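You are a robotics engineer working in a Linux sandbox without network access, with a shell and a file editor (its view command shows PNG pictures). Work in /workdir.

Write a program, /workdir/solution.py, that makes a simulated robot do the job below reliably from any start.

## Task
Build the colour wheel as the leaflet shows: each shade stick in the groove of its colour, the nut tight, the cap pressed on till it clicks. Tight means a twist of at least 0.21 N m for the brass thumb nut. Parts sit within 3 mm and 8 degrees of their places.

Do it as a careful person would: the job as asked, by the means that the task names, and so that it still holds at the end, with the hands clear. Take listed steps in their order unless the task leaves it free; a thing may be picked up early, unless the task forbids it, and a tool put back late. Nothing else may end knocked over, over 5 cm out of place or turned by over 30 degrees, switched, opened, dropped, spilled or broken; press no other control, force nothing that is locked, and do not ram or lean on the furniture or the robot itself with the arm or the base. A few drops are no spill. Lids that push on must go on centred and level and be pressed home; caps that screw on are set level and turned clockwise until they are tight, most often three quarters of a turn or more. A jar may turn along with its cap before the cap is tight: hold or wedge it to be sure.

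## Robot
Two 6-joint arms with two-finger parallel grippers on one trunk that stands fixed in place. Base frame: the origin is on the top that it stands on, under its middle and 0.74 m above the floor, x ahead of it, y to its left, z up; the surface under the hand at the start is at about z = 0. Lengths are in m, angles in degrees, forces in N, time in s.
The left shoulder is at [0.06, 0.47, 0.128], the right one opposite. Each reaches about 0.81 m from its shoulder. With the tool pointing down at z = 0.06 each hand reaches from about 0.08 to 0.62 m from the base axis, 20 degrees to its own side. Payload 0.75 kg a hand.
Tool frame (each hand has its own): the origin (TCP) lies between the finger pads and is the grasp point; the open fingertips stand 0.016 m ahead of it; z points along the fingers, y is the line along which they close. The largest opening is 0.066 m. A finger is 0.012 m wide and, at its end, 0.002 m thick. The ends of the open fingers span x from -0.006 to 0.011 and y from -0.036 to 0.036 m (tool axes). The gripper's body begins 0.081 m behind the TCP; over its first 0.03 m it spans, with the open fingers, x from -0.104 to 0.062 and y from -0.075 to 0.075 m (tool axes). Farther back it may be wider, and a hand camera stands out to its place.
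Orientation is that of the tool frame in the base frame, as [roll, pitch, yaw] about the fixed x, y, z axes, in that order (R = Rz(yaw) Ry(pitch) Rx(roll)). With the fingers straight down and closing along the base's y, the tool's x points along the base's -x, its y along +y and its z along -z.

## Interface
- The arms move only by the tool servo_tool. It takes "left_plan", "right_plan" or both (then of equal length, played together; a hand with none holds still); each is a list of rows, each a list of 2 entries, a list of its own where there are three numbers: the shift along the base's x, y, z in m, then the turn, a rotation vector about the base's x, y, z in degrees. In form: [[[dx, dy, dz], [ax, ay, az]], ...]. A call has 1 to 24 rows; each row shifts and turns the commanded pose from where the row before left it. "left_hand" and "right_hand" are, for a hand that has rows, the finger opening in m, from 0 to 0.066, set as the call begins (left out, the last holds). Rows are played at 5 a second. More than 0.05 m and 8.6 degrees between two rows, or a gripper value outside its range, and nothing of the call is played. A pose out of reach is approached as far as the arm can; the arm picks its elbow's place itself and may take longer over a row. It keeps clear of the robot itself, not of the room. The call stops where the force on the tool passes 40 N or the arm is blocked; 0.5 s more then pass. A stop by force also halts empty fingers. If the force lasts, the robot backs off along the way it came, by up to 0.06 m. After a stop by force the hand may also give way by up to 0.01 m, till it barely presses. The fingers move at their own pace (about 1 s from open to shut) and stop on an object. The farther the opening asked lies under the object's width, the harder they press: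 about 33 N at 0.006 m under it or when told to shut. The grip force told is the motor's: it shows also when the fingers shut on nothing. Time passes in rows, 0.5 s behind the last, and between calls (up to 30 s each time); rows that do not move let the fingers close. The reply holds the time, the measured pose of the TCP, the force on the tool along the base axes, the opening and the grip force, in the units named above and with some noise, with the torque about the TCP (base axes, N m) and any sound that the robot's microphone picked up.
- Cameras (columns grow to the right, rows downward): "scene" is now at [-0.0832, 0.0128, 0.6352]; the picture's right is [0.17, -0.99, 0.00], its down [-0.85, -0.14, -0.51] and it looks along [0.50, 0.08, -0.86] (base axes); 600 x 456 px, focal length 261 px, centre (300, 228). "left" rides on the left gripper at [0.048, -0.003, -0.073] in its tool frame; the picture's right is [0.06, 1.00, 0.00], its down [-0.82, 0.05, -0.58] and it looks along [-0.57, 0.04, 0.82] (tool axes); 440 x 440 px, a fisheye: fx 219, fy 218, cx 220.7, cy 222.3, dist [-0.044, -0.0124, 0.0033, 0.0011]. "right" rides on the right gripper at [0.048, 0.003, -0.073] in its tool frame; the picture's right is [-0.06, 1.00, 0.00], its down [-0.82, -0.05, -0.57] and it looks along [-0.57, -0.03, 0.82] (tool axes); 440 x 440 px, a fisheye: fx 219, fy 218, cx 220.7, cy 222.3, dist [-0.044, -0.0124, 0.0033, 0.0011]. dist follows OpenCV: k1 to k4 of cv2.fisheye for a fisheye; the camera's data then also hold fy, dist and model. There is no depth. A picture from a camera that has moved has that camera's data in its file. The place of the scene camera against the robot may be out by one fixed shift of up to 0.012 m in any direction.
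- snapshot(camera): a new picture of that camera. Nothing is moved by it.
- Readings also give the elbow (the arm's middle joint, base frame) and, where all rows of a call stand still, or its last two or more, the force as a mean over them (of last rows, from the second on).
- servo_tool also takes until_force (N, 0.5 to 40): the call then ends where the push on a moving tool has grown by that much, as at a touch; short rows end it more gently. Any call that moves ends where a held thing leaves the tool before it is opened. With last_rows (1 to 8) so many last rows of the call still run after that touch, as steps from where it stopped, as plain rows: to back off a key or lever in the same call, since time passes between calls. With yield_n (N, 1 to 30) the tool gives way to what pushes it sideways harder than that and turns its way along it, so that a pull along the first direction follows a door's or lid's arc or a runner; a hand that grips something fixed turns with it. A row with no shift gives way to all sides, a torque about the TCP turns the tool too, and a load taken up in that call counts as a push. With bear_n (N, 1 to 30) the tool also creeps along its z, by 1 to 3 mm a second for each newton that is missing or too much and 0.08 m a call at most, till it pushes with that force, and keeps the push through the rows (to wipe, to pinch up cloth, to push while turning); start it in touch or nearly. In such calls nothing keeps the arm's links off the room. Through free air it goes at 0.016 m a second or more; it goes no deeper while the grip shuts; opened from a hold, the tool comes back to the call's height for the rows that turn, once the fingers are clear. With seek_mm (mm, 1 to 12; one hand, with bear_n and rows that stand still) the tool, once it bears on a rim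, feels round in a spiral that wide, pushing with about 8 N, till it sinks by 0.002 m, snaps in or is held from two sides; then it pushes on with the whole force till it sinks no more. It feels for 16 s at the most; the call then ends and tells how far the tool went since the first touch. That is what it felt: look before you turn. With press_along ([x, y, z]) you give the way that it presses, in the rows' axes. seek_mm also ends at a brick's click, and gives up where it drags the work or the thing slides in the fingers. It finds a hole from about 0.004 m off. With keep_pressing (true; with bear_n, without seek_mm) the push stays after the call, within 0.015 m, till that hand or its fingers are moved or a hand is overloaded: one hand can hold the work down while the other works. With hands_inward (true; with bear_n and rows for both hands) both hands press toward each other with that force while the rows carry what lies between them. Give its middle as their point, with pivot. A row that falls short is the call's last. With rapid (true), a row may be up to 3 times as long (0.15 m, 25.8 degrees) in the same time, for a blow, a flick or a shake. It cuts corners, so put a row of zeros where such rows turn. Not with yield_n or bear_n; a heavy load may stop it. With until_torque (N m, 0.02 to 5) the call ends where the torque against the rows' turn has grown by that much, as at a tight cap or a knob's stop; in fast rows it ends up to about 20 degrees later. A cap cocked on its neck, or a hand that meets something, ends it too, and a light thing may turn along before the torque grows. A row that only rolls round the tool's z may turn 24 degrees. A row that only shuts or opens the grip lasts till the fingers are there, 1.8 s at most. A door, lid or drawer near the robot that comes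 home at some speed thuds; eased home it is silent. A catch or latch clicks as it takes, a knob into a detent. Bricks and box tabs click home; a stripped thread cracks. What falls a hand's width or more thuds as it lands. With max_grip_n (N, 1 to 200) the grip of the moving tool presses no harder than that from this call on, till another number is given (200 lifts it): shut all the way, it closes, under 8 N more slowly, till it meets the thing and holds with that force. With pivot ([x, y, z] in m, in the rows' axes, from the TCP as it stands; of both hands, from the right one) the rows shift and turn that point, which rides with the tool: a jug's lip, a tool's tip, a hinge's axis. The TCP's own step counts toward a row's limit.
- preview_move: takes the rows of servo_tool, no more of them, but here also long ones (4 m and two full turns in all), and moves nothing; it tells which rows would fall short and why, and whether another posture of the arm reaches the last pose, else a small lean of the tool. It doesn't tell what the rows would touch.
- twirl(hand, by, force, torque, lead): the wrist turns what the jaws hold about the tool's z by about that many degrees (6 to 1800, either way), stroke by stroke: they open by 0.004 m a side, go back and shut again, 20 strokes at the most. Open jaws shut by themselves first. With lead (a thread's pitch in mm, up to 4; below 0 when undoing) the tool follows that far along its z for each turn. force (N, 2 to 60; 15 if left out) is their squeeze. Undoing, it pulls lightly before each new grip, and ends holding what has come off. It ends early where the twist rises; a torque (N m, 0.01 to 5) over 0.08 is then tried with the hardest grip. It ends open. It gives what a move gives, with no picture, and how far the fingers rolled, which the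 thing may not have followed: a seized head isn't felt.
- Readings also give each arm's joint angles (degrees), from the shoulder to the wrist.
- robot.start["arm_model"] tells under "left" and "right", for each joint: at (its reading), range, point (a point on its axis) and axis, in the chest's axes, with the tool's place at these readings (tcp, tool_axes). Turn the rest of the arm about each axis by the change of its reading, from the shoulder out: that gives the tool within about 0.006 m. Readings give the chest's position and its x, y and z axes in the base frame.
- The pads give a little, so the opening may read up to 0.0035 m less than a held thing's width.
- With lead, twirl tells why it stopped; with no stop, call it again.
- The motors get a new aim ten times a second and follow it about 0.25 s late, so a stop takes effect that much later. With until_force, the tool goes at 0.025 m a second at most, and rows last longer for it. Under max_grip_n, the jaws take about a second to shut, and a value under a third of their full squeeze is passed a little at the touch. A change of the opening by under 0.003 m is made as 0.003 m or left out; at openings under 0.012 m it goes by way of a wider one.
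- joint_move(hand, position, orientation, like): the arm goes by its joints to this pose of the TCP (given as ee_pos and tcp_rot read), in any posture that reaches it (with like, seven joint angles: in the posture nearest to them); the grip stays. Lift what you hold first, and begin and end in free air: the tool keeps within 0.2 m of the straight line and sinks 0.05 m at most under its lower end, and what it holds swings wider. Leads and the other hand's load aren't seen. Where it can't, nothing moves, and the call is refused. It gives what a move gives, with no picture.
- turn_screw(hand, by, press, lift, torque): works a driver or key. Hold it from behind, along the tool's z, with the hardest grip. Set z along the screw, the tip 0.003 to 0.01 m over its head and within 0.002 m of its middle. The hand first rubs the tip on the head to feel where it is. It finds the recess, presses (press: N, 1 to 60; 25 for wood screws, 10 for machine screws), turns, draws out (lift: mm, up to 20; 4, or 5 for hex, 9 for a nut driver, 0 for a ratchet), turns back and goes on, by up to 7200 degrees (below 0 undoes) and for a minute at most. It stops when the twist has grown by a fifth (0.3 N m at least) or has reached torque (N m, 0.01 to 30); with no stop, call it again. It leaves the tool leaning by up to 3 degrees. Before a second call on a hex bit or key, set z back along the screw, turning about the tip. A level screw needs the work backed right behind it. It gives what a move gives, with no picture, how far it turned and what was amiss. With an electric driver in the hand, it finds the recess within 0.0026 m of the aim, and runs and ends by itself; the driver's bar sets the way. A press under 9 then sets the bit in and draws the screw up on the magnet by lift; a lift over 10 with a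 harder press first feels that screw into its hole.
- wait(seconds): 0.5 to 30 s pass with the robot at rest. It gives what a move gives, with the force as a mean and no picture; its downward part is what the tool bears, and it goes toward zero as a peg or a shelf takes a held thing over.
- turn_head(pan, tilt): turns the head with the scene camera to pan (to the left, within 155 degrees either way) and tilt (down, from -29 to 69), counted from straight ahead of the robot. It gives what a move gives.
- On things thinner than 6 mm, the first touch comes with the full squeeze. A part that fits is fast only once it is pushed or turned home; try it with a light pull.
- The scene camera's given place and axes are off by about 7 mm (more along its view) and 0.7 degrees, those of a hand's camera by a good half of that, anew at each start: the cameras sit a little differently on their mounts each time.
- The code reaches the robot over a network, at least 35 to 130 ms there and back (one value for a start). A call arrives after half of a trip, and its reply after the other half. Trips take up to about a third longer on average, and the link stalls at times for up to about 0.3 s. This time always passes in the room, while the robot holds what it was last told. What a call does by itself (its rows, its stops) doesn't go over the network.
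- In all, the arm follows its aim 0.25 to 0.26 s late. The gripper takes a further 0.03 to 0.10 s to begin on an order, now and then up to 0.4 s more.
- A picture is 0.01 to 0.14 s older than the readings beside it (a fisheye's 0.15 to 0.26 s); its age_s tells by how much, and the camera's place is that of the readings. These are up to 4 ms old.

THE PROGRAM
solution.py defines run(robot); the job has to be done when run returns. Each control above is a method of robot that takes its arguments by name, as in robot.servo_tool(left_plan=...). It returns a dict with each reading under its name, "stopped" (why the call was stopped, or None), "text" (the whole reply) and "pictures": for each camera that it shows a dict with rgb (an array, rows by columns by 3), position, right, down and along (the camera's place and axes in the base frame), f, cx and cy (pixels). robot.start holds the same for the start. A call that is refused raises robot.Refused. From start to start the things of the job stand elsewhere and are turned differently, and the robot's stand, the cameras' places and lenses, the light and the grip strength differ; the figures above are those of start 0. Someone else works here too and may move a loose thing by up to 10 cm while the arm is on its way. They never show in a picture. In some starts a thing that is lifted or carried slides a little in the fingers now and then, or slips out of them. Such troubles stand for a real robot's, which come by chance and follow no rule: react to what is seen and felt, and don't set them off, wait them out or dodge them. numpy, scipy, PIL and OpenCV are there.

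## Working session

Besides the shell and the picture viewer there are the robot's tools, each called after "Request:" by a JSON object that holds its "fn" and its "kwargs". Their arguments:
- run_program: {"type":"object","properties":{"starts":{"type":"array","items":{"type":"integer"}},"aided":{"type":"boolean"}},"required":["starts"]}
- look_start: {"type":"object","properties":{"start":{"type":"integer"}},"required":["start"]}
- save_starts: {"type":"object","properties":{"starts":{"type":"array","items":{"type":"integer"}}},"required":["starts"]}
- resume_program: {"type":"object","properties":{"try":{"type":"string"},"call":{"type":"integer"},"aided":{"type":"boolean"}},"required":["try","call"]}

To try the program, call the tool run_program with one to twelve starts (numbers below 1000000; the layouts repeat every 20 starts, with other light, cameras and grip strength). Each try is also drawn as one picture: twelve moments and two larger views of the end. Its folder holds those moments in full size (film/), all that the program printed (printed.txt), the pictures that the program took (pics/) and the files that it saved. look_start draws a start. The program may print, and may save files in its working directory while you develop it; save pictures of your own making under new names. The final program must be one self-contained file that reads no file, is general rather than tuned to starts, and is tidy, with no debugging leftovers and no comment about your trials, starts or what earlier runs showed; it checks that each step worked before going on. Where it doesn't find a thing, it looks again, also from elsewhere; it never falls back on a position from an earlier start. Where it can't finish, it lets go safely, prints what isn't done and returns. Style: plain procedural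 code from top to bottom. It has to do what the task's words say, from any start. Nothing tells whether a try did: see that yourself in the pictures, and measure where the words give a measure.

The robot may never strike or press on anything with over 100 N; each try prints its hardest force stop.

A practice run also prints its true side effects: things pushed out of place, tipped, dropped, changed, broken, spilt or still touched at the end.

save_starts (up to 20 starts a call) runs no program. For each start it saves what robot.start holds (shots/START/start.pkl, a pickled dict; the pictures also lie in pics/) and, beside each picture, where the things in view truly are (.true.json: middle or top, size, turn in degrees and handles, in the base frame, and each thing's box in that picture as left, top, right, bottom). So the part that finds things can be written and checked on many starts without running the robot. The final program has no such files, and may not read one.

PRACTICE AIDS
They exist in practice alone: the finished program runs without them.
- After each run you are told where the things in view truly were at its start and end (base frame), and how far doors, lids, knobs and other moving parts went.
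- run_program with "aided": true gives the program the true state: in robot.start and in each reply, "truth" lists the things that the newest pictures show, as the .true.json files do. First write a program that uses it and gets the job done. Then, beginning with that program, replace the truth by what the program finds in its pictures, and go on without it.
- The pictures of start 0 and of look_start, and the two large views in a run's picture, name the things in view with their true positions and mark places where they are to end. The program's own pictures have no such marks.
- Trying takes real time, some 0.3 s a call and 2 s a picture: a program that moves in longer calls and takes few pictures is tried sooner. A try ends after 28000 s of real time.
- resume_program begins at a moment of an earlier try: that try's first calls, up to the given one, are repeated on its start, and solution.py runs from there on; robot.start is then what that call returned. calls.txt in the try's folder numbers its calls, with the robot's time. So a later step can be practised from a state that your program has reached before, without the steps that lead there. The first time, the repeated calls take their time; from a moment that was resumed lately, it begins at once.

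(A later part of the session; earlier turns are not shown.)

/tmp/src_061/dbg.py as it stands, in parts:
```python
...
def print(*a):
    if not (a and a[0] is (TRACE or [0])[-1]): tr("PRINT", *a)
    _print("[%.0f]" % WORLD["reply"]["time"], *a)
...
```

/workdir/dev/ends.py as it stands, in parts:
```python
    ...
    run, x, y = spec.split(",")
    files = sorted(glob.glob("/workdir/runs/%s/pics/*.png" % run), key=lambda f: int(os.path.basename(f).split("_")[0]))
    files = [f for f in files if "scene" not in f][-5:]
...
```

View /tmp/ends.png

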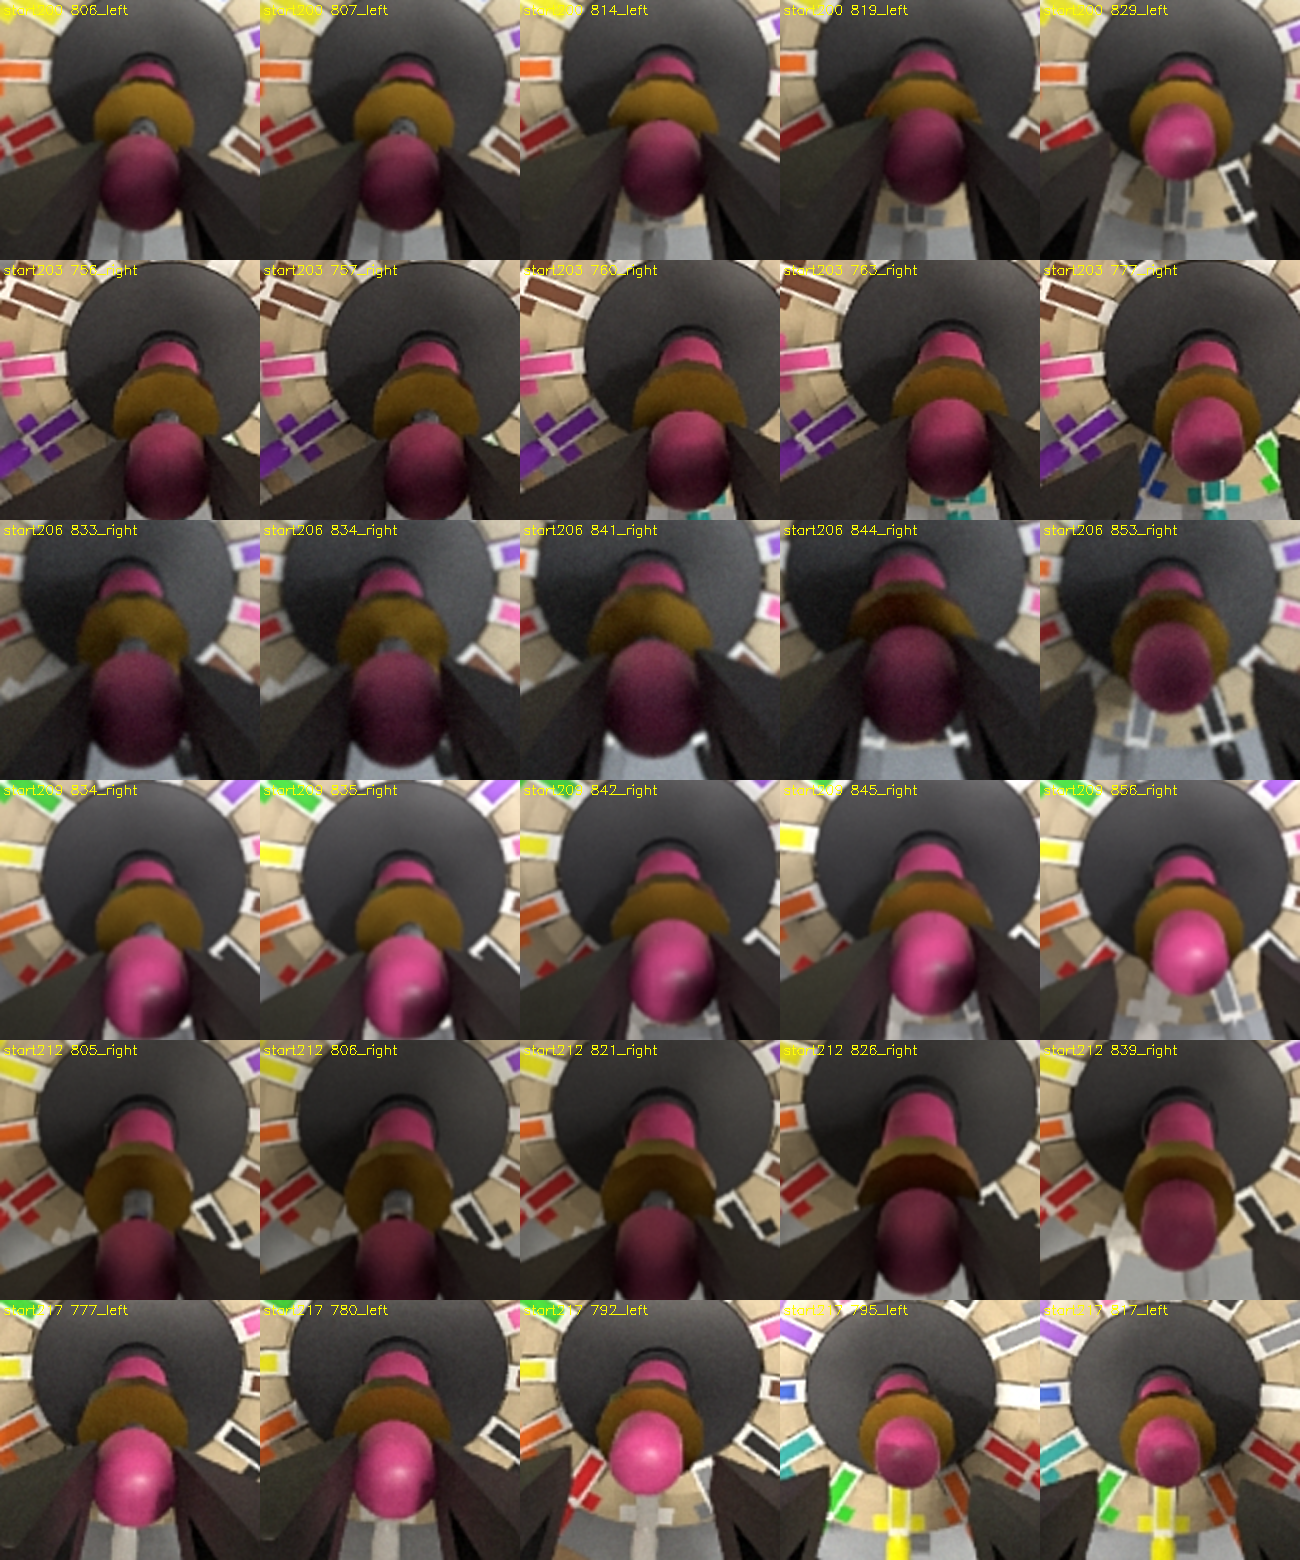

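```bash
cd /workdir && cat src/m_nut.py
```

```text
# ---------------------------------------------------------------- the nut and the cap

TIGHT = 0.21
WRIST_FRICTION = 0.06
STROKE = 300 * DEG


def clicked():
    """Whether anything has clicked since the last part was picked up."""
    return any("snap" in sound or "click" in sound for sound in WORLD["heard"])


def bear_down(hand, force, give):
    """Aims ever further below what the tool touches until it pushes with this force, has sunk this far or something clicks."""
    start, height = ARMS[hand]["aim"], hand_pose(hand)[2, 3]
    for depth in np.arange(0.008, force / 500 + 0.005, 0.004):
        play(hand, [shifted(start, -UP * depth)], rest=2)
        if reading(hand, "force")[2] > force or hand_pose(hand)[2, 3] < height - give or clicked():
            break


def over_post(hand, height):
    """The tool's axes that run most nearly along the post with the TCP this high over the wheel."""
    top, tilt = apply(WORLD["wheel"], UP * height), rotation(np.cross(UP, WORLD["wheel"][:3, 2]))
    for lean in np.arange(0, 25, 0.5) * DEG:
        axes = tilt @ tool_axes(bearing(top - ARMS[hand]["shoulder"]), lean)
        q = posture(hand, frame(axes, top))
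        if q is not None and q[2] > 28 * DEG:
            return axes
    raise Trouble("the post is out of reach")


def twist(hand):
    """The torque that the wrist exerts clockwise about the tool, its own friction included."""
    return -reading(hand, "wrist_torque") @ forward(hand, ARMS[hand]["q"])[0][:3, 2]


def twist_home(hand):
    """Turns the seated nut on in small steps till it is amply tight or the fingers slip past its corners.
    Returns the greatest twist that it took, less the wrist's own friction."""
    greatest = 0
    for _ in range(25):
        play(hand, [ARMS[hand]["aim"] @ frame(turn_z(3 * DEG))], rest=2)
        if reading(hand, "gripper_width") < WIDTHS["nut"] - 0.004:
            break
        greatest = max(greatest, twist(hand) - WRIST_FRICTION)
        if greatest > 1.6 * TIGHT or (greatest > TIGHT and twist(hand) < greatest / 2):
            break
    return greatest


def tighten_nut():
    """Screws the nut down stroke by stroke, bearing on it so that the stand cannot turn along."""
    hand = nearer_hand("nut")
    arm, twists, seated = ARMS[hand], [], False

    def grip(wheel, rise):
        axes = over_post(hand, POST_HEIGHT + 0.012) @ turn_z(-STROKE / 2)
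        return frame(axes, apply(wheel @ seat("nut"), UP * (rise + 0.0105)) - 0.0105 * axes[:, 2])

    above = grip(WORLD["wheel"], LOOSE["nut"])
    travel(hand, raised(hand, above, above[2, 3] + 0.02), OPENINGS["nut"])
    for _ in range(18):
        picture = look(hand)
        aside, rise = misplacement(picture, "nut")[:2]
        if aside > 0.003:
            raise Trouble("the nut is not on the post")
        if twists and rise < 0.0025 and max(twists) > TIGHT * (1.35 if len(twists) < 3 else 1):
            move(hand, raised(hand, above, above[2, 3] + 0.02), 0.01)
            print("The nut took a twist of %.2f N m." % max(twists))
            return
        goal = grip(look_at_wheel(picture), rise)
        step(hand, goal)
        if np.linalg.norm(gap(goal, hand_pose(hand))[:2]) > 0.0015:
            settle(hand, goal, 0.001)
        relax(hand)
        set_fingers(hand, 0.0, max_grip_n=200)
        bear_down(hand, 13, 0.003)
        start = arm["q"][5]
        if seated:
            twists.append(twist_home(hand))
            seated = twists[-1] > 0.1
        else:
            seated = bool(play(hand, [arm["aim"] @ frame(turn_z(STROKE * k / 3)) for k in (1, 2, 3)], until_torque=0.15)["stopped"])
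        relax(hand)
        set_fingers(hand, OPENINGS["nut"])
        back = (start - arm["q"][5]) * (arm["axes"][5] @ arm["tcp"][:3, 2])
        play(hand, [arm["aim"] @ frame(turn_z(back * k / 3)) for k in (1, 2, 3)], rest=2)
    raise Trouble("the nut does not get tight")


def press_cap(hand=None):
    """Presses the cap home with the hand that holds it, or else from above with shut fingers."""
    if hand:
        set_fingers(hand, 0.0, max_grip_n=200)
        relax(hand)
        bear_down(hand, 30, 0.008)
        relax(hand)
        leave(hand)
    if not clicked():
        top = seat("cap")[2, 3] + LOOSE["cap"] + height_of("cap")
        hand = nearer_hand("cap")
        axes = over_post(hand, top + 0.03)
        travel(hand, frame(axes, apply(WORLD["wheel"], UP * (top + 0.012)) - axes @ TIP), OPENINGS["cap"])
        goal = frame(axes, apply(look_at_wheel(look(hand)), UP * (top + 0.002)) - axes @ TIP)
        set_fingers(hand, 0.0)
        settle(hand, goal)
        relax(hand)
        bear_down(hand, 32, 0.012)
        relax(hand)
        move(hand, shifted(goal, UP * 0.01), 0.01)
        set_fingers(hand, OPENINGS["cap"])
        if not (clicked() and in_place(look(hand), "cap")):
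            raise Trouble("the cap does not click")
```

```bash
cd /workdir && cat > dev/strip.py <<'EOF'
"""Contact sheet of a run's pictures between two picture numbers: strip.py RUN first last [size]."""
import sys, json, glob, os
import numpy as np, cv2
run, a, b = sys.argv[1], int(sys.argv[2]), int(sys.argv[3])
size = int(sys.argv[4]) if len(sys.argv) > 4 else 220
box = [int(v) for v in sys.argv[5].split(",")] if len(sys.argv) > 5 else None
files = sorted(glob.glob("/workdir/runs/%s/pics/*.png" % run), key=lambda f: int(os.path.basename(f).split("_")[0]))
files = [f for f in files if a <= int(os.path.basename(f).split("_")[0]) <= b]
tiles = []
for f in files:
    im = cv2.imread(f)
    if box and "scene" not in f:
        im = im[box[1]:box[3], box[0]:box[2]]
    t = cv2.resize(im, (size, size), interpolation=cv2.INTER_AREA if im.shape[0] > size else cv2.INTER_CUBIC)
    cv2.putText(t, os.path.basename(f)[:-4], (3, 14), 0, 0.45, (0, 255, 255), 1)
    tiles.append(t)
per = 1320 // size
tiles += [np.zeros_like(tiles[0])] * (-len(tiles) % per)
cv2.imwrite("/tmp/strip.png", np.vstack([np.hstack(tiles[i:i + per]) for i in range(0, len(tiles), per)]))
print(len(files))
EOF
ls runs/061_start212/pics | grep png | sort -n | awk -F_ '$1>560' | tr '\n' ' '; python3 dev/strip.py 061_start212 590 700 220 110,110,330,330
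```

```text
561_right.png 564_right.png 569_right.png 573_right.png 574_right.png 581_right.png 584_right.png 597_right.png 601_right.png 605_right.png 608_right.png 613_right.png 617_right.png 618_right.png 621_right.png 624_right.png 630_scene.png 632_left.png 635_left.png 637_left.png 640_left.png 645_left.png 649_left.png 650_left.png 653_left.png 656_left.png 661_left.png 664_left.png 677_left.png 691_left.png 704_left.png 718_left.png 732_left.png 745_left.png 758_left.png 769_left.png 786_left.png 790_right.png 794_right.png 797_right.png 802_right.png 805_right.png 806_right.png 821_right.png 826_right.png 839_right.png 23
```

```bash
cd /workdir && python3 dev/strip.py 061_start212 555 656 220 110,110,330,330
```

```text
28
```

View /tmp/strip.png

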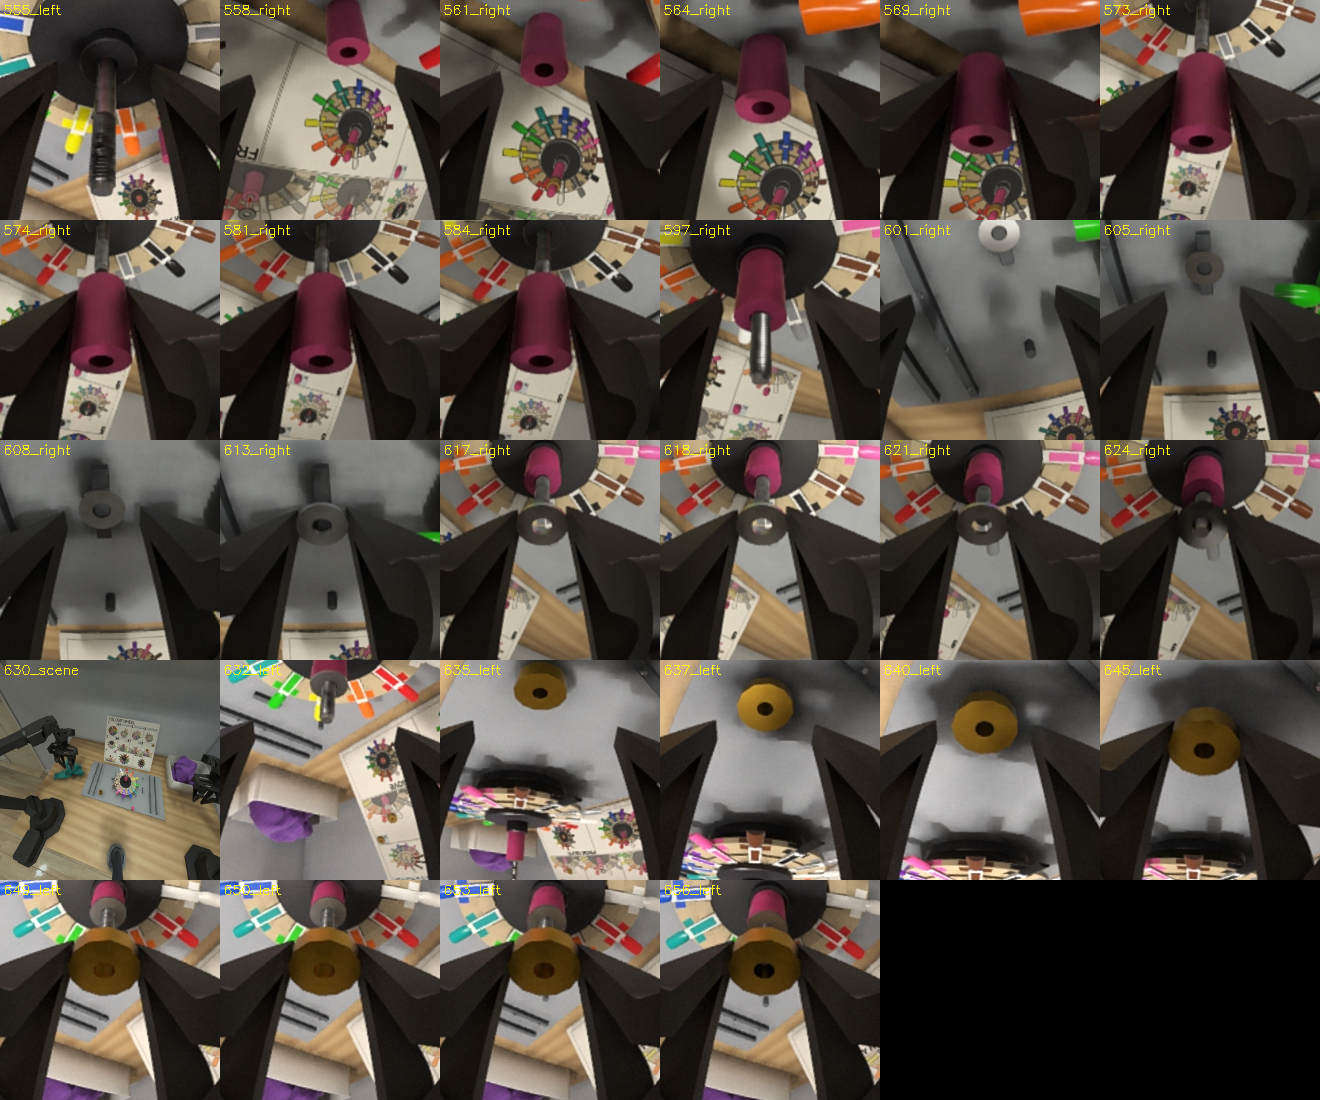

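```bash
cd /workdir && python3 dev/strip.py 061_start206 590 680 220 90,70,350,330
```

```text
22
```

View /tmp/strip.png

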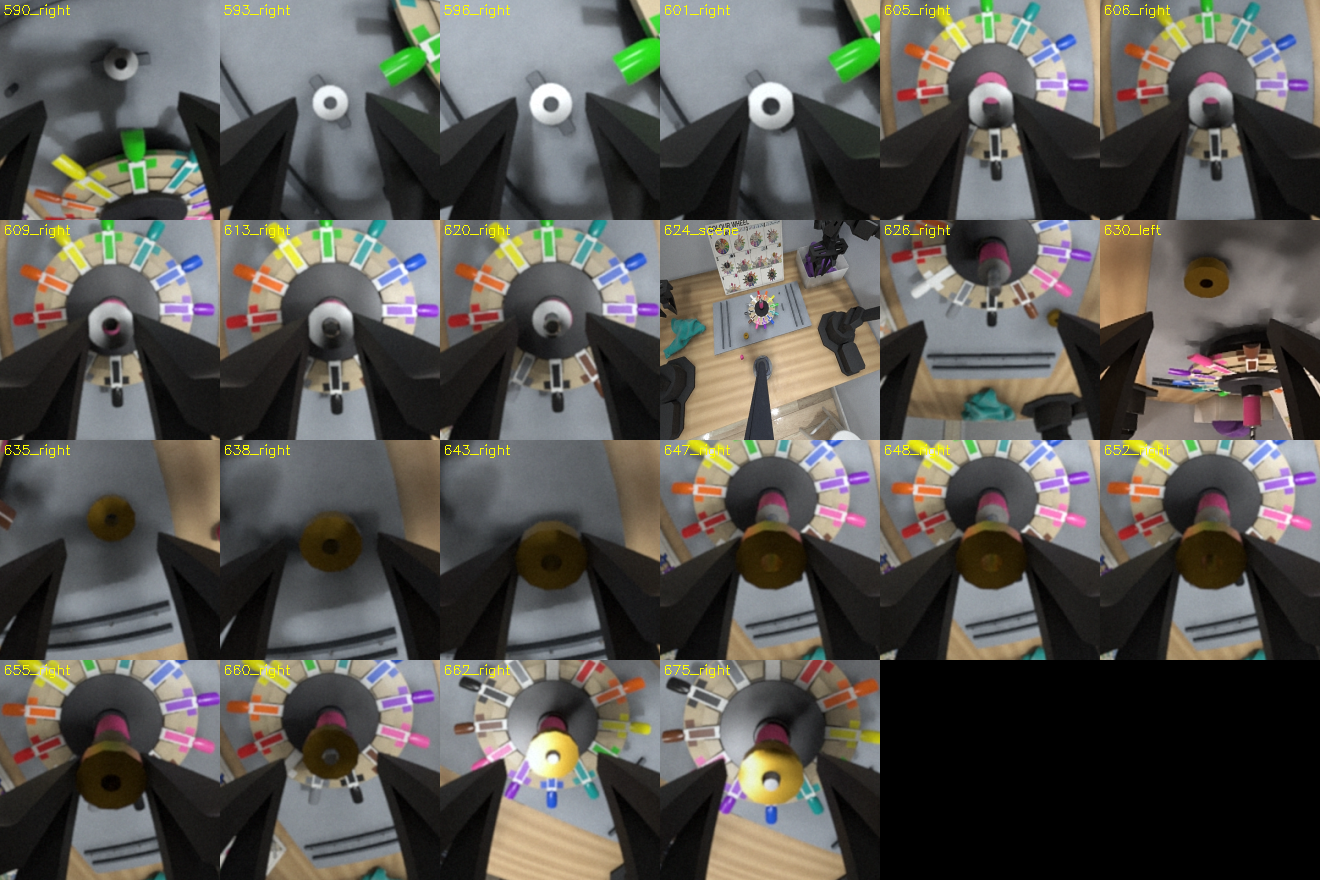

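Request:
{"fn": "run_program", "kwargs": {"starts": [321,342,364,385,407,428,451], "aided": false}}

```text
start 321: the program ran to its end; ended at 1045 s after 770 calls; force stops 0; side effects: none; picture: runs/062_start321/film.png
truly, at the start (base frame, m): wheel stand middle [0.365, -0.002, 0.071], turned -90.0 degrees; red shade stick middle [0.387, 0.25, 0.019], turned 90.0 degrees; orange shade stick middle [0.431, -0.229, 0.019], turned -90.0 degrees; yellow shade stick middle [0.255, 0.25, 0.019], turned 90.0 degrees; green shade stick middle [0.299, -0.229, 0.019], turned -90.0 degrees; teal shade stick middle [0.475, 0.25, 0.019], turned 90.0 degrees; blue shade stick middle [0.343, -0.229, 0.019], turned -90.0 degrees; purple shade stick middle [0.299, 0.25, 0.019], turned 90.0 degrees; pink shade stick middle [0.475, -0.229, 0.019], turned -90.0 degrees; brown shade stick middle [0.255, -0.229, 0.019], turned -90.0 degrees; black shade stick middle [0.431, 0.25, 0.019], turned 90.0 degrees; grey shade stick middle [0.387, -0.229, 0.019], turned -90.0 degrees; white shade stick middle [0.343, 0.25, 0.019], turned 90.0 degrees; black wheel cover middle [0.435, 0.145, 0.019], turned -90.0 degrees; pink grip sleeve middle [0.494, -0.089, 0.026], turned -123.0 degrees; wide washer middle [0.365, -0.14, 0.017], turned -90.0 degrees
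truly, at the end (base frame, m): wheel stand middle [0.365, -0.002, 0.071], turned -90.0 degrees; red shade stick middle [0.431, -0.002, 0.048], turned -1.0 degrees; orange shade stick middle [0.423, -0.036, 0.048], turned -31.0 degrees; yellow shade stick middle [0.398, -0.06, 0.048], turned -60.0 degrees; green shade stick middle [0.364, -0.068, 0.048], turned -92.0 degrees; teal shade stick middle [0.332, -0.06, 0.048], turned -119.0 degrees; blue shade stick middle [0.308, -0.035, 0.048], turned -150.0 degrees; purple shade stick middle [0.298, -0.002, 0.048], turned -180.0 degrees; pink shade stick middle [0.308, 0.031, 0.048], turned 150.0 degrees; brown shade stick middle [0.332, 0.056, 0.048], turned 120.0 degrees; black shade stick middle [0.366, 0.065, 0.048], turned 90.0 degrees; grey shade stick middle [0.398, 0.055, 0.048], turned 60.0 degrees; white shade stick middle [0.423, 0.031, 0.048], turned 30.0 degrees; black wheel cover middle [0.366, -0.002, 0.06], turned -88.0 degrees; pink grip sleeve middle [0.365, -0.002, 0.088], turned -121.0 degrees; wide washer middle [0.365, -0.001, 0.107], turned -29.0 degrees
The nut took a twist of 0.38 N m.
The wheel is built: the sticks lie in their grooves, the nut is tight and the cap has clicked.

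start 342: the program ran to its end; ended at 1106 s after 789 calls; force stops 0; side effects: none; picture: runs/062_start342/film.png
truly, at the start (base frame, m): wheel stand middle [0.365, -0.002, 0.071], turned -90.0 degrees; red shade stick middle [0.387, 0.25, 0.019], turned 90.0 degrees; orange shade stick middle [0.431, -0.229, 0.019], turned -90.0 degrees; yellow shade stick middle [0.255, 0.25, 0.019], turned 90.0 degrees; green shade stick middle [0.299, -0.229, 0.019], turned -90.0 degrees; teal shade stick middle [0.475, 0.25, 0.019], turned 90.0 degrees; blue shade stick middle [0.343, -0.229, 0.019], turned -90.0 degrees; purple shade stick middle [0.299, 0.25, 0.019], turned 90.0 degrees; pink shade stick middle [0.475, -0.229, 0.019], turned -90.0 degrees; brown shade stick middle [0.255, -0.229, 0.019], turned -90.0 degrees; black shade stick middle [0.431, 0.25, 0.019], turned 90.0 degrees; grey shade stick middle [0.387, -0.229, 0.019], turned -90.0 degrees; white shade stick middle [0.343, 0.25, 0.019], turned 90.0 degrees; black wheel cover middle [0.435, 0.145, 0.019], turned -90.0 degrees; pink grip sleeve middle [0.489, -0.051, 0.026], turned -26.0 degrees; wide washer middle [0.365, -0.14, 0.017], turned -90.0 degrees
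truly, at the end (base frame, m): wheel stand middle [0.365, -0.001, 0.071], turned -93.0 degrees; red shade stick middle [0.431, -0.005, 0.048], turned -3.0 degrees; orange shade stick middle [0.421, -0.038, 0.048], turned -33.0 degrees; yellow shade stick middle [0.395, -0.061, 0.048], turned -63.0 degrees; green shade stick middle [0.362, -0.067, 0.048], turned -93.0 degrees; teal shade stick middle [0.329, -0.057, 0.048], turned -123.0 degrees; blue shade stick middle [0.306, -0.032, 0.048], turned -153.0 degrees; purple shade stick middle [0.299, 0.002, 0.048], turned 178.0 degrees; pink shade stick middle [0.309, 0.035, 0.048], turned 148.0 degrees; brown shade stick middle [0.335, 0.058, 0.048], turned 117.0 degrees; black shade stick middle [0.368, 0.065, 0.048], turned 87.0 degrees; grey shade stick middle [0.401, 0.054, 0.048], turned 58.0 degrees; white shade stick middle [0.424, 0.029, 0.048], turned 27.0 degrees; black wheel cover middle [0.364, -0.001, 0.059], turned 56.0 degrees; pink grip sleeve middle [0.365, -0.001, 0.088], turned -1.0 degrees; brass thumb nut middle [0.365, -0.001, 0.116], turned 26.0 degrees
The nut took a twist of 0.37 N m.
Trouble with the cap: the cap is not where it was.
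The wheel is built: the sticks lie in their grooves, the nut is tight and the cap has clicked.

start 364: the program ran to its end; ended at 674 s after 448 calls; force stops 0; side effects: cw cover is still touched; picture: runs/062_start364/film.png
truly, at the start (base frame, m): wheel stand middle [0.234, 0.044, 0.071], turned -4.0 degrees; red shade stick middle [0.337, 0.25, 0.019], turned 90.0 degrees; orange shade stick middle [0.381, -0.23, 0.019], turned -90.0 degrees; yellow shade stick middle [0.205, 0.25, 0.019], turned 90.0 degrees; green shade stick middle [0.249, -0.23, 0.019], turned -90.0 degrees; teal shade stick middle [0.425, 0.25, 0.019], turned 90.0 degrees; blue shade stick middle [0.293, -0.23, 0.019], turned -90.0 degrees; purple shade stick middle [0.249, 0.25, 0.019], turned 90.0 degrees; pink shade stick middle [0.425, -0.23, 0.019], turned -90.0 degrees; brown shade stick middle [0.205, -0.23, 0.019], turned -90.0 degrees; black shade stick middle [0.381, 0.25, 0.019], turned 90.0 degrees; grey shade stick middle [0.337, -0.23, 0.019], turned -90.0 degrees; white shade stick middle [0.293, 0.25, 0.019], turned 90.0 degrees; black wheel cover middle [0.408, 0.134, 0.019], turned -20.0 degrees; pink grip sleeve middle [0.429, 0.037, 0.026], turned -41.0 degrees; wide washer middle [0.315, -0.14, 0.017], turned -90.0 degrees
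truly, at the end (base frame, m): wheel stand middle [0.234, 0.044, 0.071], turned -3.0 degrees; red shade stick middle [0.238, 0.11, 0.048], turned 86.0 degrees; orange shade stick middle [0.271, 0.1, 0.048], turned 57.0 degrees; yellow shade stick middle [0.293, 0.074, 0.048], turned 26.0 degrees; green shade stick middle [0.3, 0.04, 0.048], turned -4.0 degrees; teal shade stick middle [0.289, 0.007, 0.048], turned -33.0 degrees; blue shade stick middle [0.264, -0.016, 0.048], turned -64.0 degrees; purple shade stick middle [0.23, -0.022, 0.048], turned -94.0 degrees; pink shade stick middle [0.197, -0.012, 0.048], turned -123.0 degrees; brown shade stick middle [0.175, 0.014, 0.048], turned -153.0 degrees; black shade stick middle [0.168, 0.049, 0.048], turned 176.0 degrees; grey shade stick middle [0.178, 0.08, 0.048], turned 146.0 degrees; white shade stick middle [0.204, 0.104, 0.048], turned 116.0 degrees; black wheel cover middle [0.353, 0.068, 0.042], turned -22.0 degrees; pink grip sleeve middle [0.429, 0.037, 0.026], turned -41.0 degrees; wide washer middle [0.315, -0.14, 0.017], turned -90.0 degrees
Trouble with the cover: the left hand finds no clear way.
Trouble with the cover: the left hand finds no clear way.
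Trouble with the cover: the left hand finds no clear way.
Trouble with the cover: the left hand finds no clear way.
Trouble with the cover: the left hand finds no clear way.
Trouble with the cover: the left hand finds no clear way.
Trouble with the cover: the left hand finds no clear way.
Trouble with the cover: the left hand finds no clear way.
Stopped: the cover could not be put in its place. Not done: cover, sleeve, washer, nut, cap.
The left hand is not clear: the left hand finds no clear way.

start 385: the program ran to its end; ended at 1097 s after 794 calls; force stops 0; side effects: none; picture: runs/062_start385/film.png
truly, at the start (base frame, m): wheel stand middle [0.365, -0.052, 0.071], turned -90.0 degrees; red shade stick middle [0.387, 0.2, 0.019], turned 90.0 degrees; orange shade stick middle [0.431, -0.279, 0.019], turned -90.0 degrees; yellow shade stick middle [0.255, 0.2, 0.019], turned 90.0 degrees; green shade stick middle [0.299, -0.279, 0.019], turned -90.0 degrees; teal shade stick middle [0.475, 0.2, 0.019], turned 90.0 degrees; blue shade stick middle [0.343, -0.279, 0.019], turned -90.0 degrees; purple shade stick middle [0.299, 0.2, 0.019], turned 90.0 degrees; pink shade stick middle [0.475, -0.279, 0.019], turned -90.0 degrees; brown shade stick middle [0.255, -0.279, 0.019], turned -90.0 degrees; black shade stick middle [0.431, 0.2, 0.019], turned 90.0 degrees; grey shade stick middle [0.387, -0.279, 0.019], turned -90.0 degrees; white shade stick middle [0.343, 0.2, 0.019], turned 90.0 degrees; black wheel cover middle [0.435, 0.095, 0.019], turned -90.0 degrees; pink grip sleeve middle [0.426, -0.165, 0.026], turned 88.0 degrees; wide washer middle [0.365, -0.19, 0.017], turned -90.0 degrees
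truly, at the end (base frame, m): wheel stand middle [0.365, -0.05, 0.071], turned -91.0 degrees; orange shade stick middle [0.422, -0.085, 0.048], turned -31.0 degrees; yellow shade stick middle [0.397, -0.109, 0.048], turned -61.0 degrees; green shade stick middle [0.364, -0.116, 0.048], turned -91.0 degrees; teal shade stick middle [0.331, -0.107, 0.048], turned -120.0 degrees; blue shade stick middle [0.307, -0.082, 0.048], turned -151.0 degrees; purple shade stick middle [0.299, -0.049, 0.048], turned 179.0 degrees; pink shade stick middle [0.309, -0.016, 0.048], turned 149.0 degrees; brown shade stick middle [0.333, 0.008, 0.048], turned 119.0 degrees; black shade stick middle [0.367, 0.016, 0.048], turned 88.0 degrees; grey shade stick middle [0.4, 0.007, 0.048], turned 59.0 degrees; white shade stick middle [0.423, -0.019, 0.048], turned 29.0 degrees; black wheel cover middle [0.365, -0.051, 0.06], turned -3.0 degrees; pink grip sleeve middle [0.366, -0.05, 0.088], turned -145.0 degrees; wide washer middle [0.365, -0.05, 0.107], turned -26.0 degrees; brass thumb nut middle [0.365, -0.05, 0.116], turned -106.0 degrees
Trouble with the washer: the washer is not in the fingers as it should be.
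The nut took a twist of 0.34 N m.
The wheel is built: the sticks lie in their grooves, the nut is tight and the cap has clicked.

start 407: the program ran to its end; ended at 2016 s after 1152 calls; force stops 0; side effects: none; picture: runs/062_start407/film.png
truly, at the start (base frame, m): wheel stand middle [0.193, 0.003, 0.071], turned 75.0 degrees; red shade stick middle [0.337, 0.25, 0.019], turned 90.0 degrees; orange shade stick middle [0.381, -0.229, 0.019], turned -90.0 degrees; yellow shade stick middle [0.205, 0.25, 0.019], turned 90.0 degrees; green shade stick middle [0.249, -0.229, 0.019], turned -90.0 degrees; teal shade stick middle [0.425, 0.25, 0.019], turned 90.0 degrees; blue shade stick middle [0.293, -0.229, 0.019], turned -90.0 degrees; purple shade stick middle [0.249, 0.25, 0.019], turned 90.0 degrees; pink shade stick middle [0.425, -0.229, 0.019], turned -90.0 degrees; brown shade stick middle [0.205, -0.229, 0.019], turned -90.0 degrees; black shade stick middle [0.381, 0.25, 0.019], turned 90.0 degrees; grey shade stick middle [0.337, -0.229, 0.019], turned -90.0 degrees; white shade stick middle [0.293, 0.25, 0.019], turned 90.0 degrees; black wheel cover middle [0.392, 0.061, 0.019], turned 30.0 degrees; pink grip sleeve middle [0.361, -0.095, 0.026], turned 68.0 degrees; wide washer middle [0.315, -0.14, 0.017], turned -90.0 degrees
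truly, at the end (base frame, m): wheel stand middle [0.191, 0.001, 0.071], turned 66.0 degrees; red shade stick middle [0.13, 0.028, 0.048], turned 156.0 degrees; orange shade stick middle [0.152, 0.055, 0.048], turned 126.0 degrees; yellow shade stick middle [0.184, 0.067, 0.048], turned 96.0 degrees; green shade stick middle [0.218, 0.062, 0.048], turned 66.0 degrees; teal shade stick middle [0.245, 0.04, 0.048], turned 37.0 degrees; blue shade stick middle [0.257, 0.008, 0.048], turned 6.0 degrees; purple shade stick middle [0.251, -0.026, 0.048], turned -23.0 degrees; pink shade stick middle [0.23, -0.053, 0.048], turned -54.0 degrees; brown shade stick middle [0.198, -0.065, 0.048], turned -84.0 degrees; black shade stick middle [0.164, -0.06, 0.048], turned -113.0 degrees; grey shade stick middle [0.137, -0.038, 0.048], turned -144.0 degrees; white shade stick middle [0.125, -0.006, 0.048], turned -174.0 degrees; black wheel cover middle [0.191, 0.001, 0.059], turned -59.0 degrees; pink grip sleeve middle [0.191, 0.001, 0.088], turned 70.0 degrees; wide washer middle [0.191, 0.001, 0.107], turned -30.0 degrees
Trouble with the nut: stopped in row 8 (right hand): the arm was blocked (upper arm on something outside).
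Trouble with the nut: the nut is not to be found.
Trouble with the nut: the nut is not to be found.
The nut took a twist of 0.28 N m.
The wheel is built: the sticks lie in their grooves, the nut is tight and the cap has clicked.

start 428: the program ran to its end; ended at 1045 s after 760 calls; force stops 0; side effects: none; picture: runs/062_start428/film.png
truly, at the start (base frame, m): wheel stand middle [0.315, -0.002, 0.071], turned -90.0 degrees; red shade stick middle [0.337, 0.25, 0.019], turned 90.0 degrees; orange shade stick middle [0.381, -0.23, 0.019], turned -90.0 degrees; yellow shade stick middle [0.205, 0.25, 0.019], turned 90.0 degrees; green shade stick middle [0.249, -0.23, 0.019], turned -90.0 degrees; teal shade stick middle [0.425, 0.25, 0.019], turned 90.0 degrees; blue shade stick middle [0.293, -0.23, 0.019], turned -90.0 degrees; purple shade stick middle [0.249, 0.25, 0.019], turned 90.0 degrees; pink shade stick middle [0.425, -0.23, 0.019], turned -90.0 degrees; brown shade stick middle [0.205, -0.23, 0.019], turned -90.0 degrees; black shade stick middle [0.381, 0.25, 0.019], turned 90.0 degrees; grey shade stick middle [0.337, -0.23, 0.019], turned -90.0 degrees; white shade stick middle [0.293, 0.25, 0.019], turned 90.0 degrees; black wheel cover middle [0.385, 0.145, 0.019], turned -90.0 degrees; pink grip sleeve middle [0.449, -0.029, 0.026], turned -91.0 degrees; wide washer middle [0.315, -0.14, 0.017], turned -90.0 degrees
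truly, at the end (base frame, m): wheel stand middle [0.315, -0.002, 0.071], turned -91.0 degrees; red shade stick middle [0.381, -0.003, 0.048], turned -1.0 degrees; orange shade stick middle [0.373, -0.037, 0.048], turned -31.0 degrees; yellow shade stick middle [0.348, -0.061, 0.048], turned -61.0 degrees; green shade stick middle [0.314, -0.068, 0.048], turned -90.0 degrees; teal shade stick middle [0.281, -0.059, 0.048], turned -121.0 degrees; blue shade stick middle [0.257, -0.035, 0.048], turned -151.0 degrees; purple shade stick middle [0.248, -0.001, 0.048], turned 179.0 degrees; pink shade stick middle [0.259, 0.032, 0.048], turned 149.0 degrees; brown shade stick middle [0.283, 0.056, 0.048], turned 120.0 degrees; black shade stick middle [0.316, 0.064, 0.048], turned 89.0 degrees; grey shade stick middle [0.35, 0.055, 0.048], turned 59.0 degrees; white shade stick middle [0.373, 0.03, 0.048], turned 29.0 degrees; black wheel cover middle [0.315, -0.002, 0.059], turned 148.0 degrees; pink grip sleeve middle [0.315, -0.002, 0.088], turned -97.0 degrees; wide washer middle [0.315, -0.002, 0.107], turned -33.0 degrees
The nut took a twist of 0.37 N m.
The wheel is built: the sticks lie in their grooves, the nut is tight and the cap has clicked.

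start 451: the program ran to its end; ended at 1117 s after 722 calls; force stops 0; side effects: none; picture: runs/062_start451/film.png
truly, at the start (base frame, m): wheel stand middle [0.178, -0.008, 0.07], turned 13.0 degrees; red shade stick middle [0.337, 0.25, 0.019], turned 90.0 degrees; orange shade stick middle [0.381, -0.23, 0.019], turned -90.0 degrees; yellow shade stick middle [0.205, 0.25, 0.019], turned 90.0 degrees; green shade stick middle [0.249, -0.23, 0.019], turned -90.0 degrees; teal shade stick middle [0.425, 0.25, 0.019], turned 90.0 degrees; blue shade stick middle [0.293, -0.23, 0.019], turned -90.0 degrees; purple shade stick middle [0.249, 0.25, 0.019], turned 90.0 degrees; pink shade stick middle [0.425, -0.23, 0.019], turned -90.0 degrees; brown shade stick middle [0.205, -0.23, 0.019], turned -90.0 degrees; black shade stick middle [0.381, 0.25, 0.019], turned 90.0 degrees; grey shade stick middle [0.337, -0.23, 0.019], turned -90.0 degrees; white shade stick middle [0.293, 0.25, 0.019], turned 90.0 degrees; black wheel cover middle [0.385, 0.145, 0.019], turned -90.0 degrees; pink grip sleeve middle [0.402, -0.025, 0.026], turned 142.0 degrees; wide washer middle [0.315, -0.14, 0.017], turned -90.0 degrees
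truly, at the end (base frame, m): wheel stand middle [0.167, -0.002, 0.069], turned 2.0 degrees; red shade stick middle [0.167, 0.065, 0.045], turned 92.0 degrees; orange shade stick middle [0.2, 0.057, 0.05], turned 63.0 degrees; yellow shade stick middle [0.225, 0.034, 0.053], turned 33.0 degrees; green shade stick middle [0.235, 0.001, 0.055], turned 2.0 degrees; teal shade stick middle [0.228, -0.033, 0.054], turned -28.0 degrees; blue shade stick middle [0.204, -0.058, 0.05], turned -58.0 degrees; purple shade stick middle [0.172, -0.068, 0.046], turned -88.0 degrees; pink shade stick middle [0.138, -0.061, 0.042], turned -118.0 degrees; brown shade stick middle [0.113, -0.037, 0.038], turned -148.0 degrees; black shade stick middle [0.104, -0.004, 0.037], turned -178.0 degrees; grey shade stick middle [0.111, 0.03, 0.038], turned 152.0 degrees; white shade stick middle [0.135, 0.055, 0.041], turned 122.0 degrees; black wheel cover middle [0.168, -0.001, 0.057], turned -89.0 degrees; pink grip sleeve middle [0.165, -0.002, 0.085], turned 141.0 degrees; brass thumb nut middle [0.161, -0.002, 0.113], turned -134.0 degrees
The nut took a twist of 0.36 N m.
The wheel is built: the sticks lie in their grooves, the nut is tight and the cap has clicked.
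```

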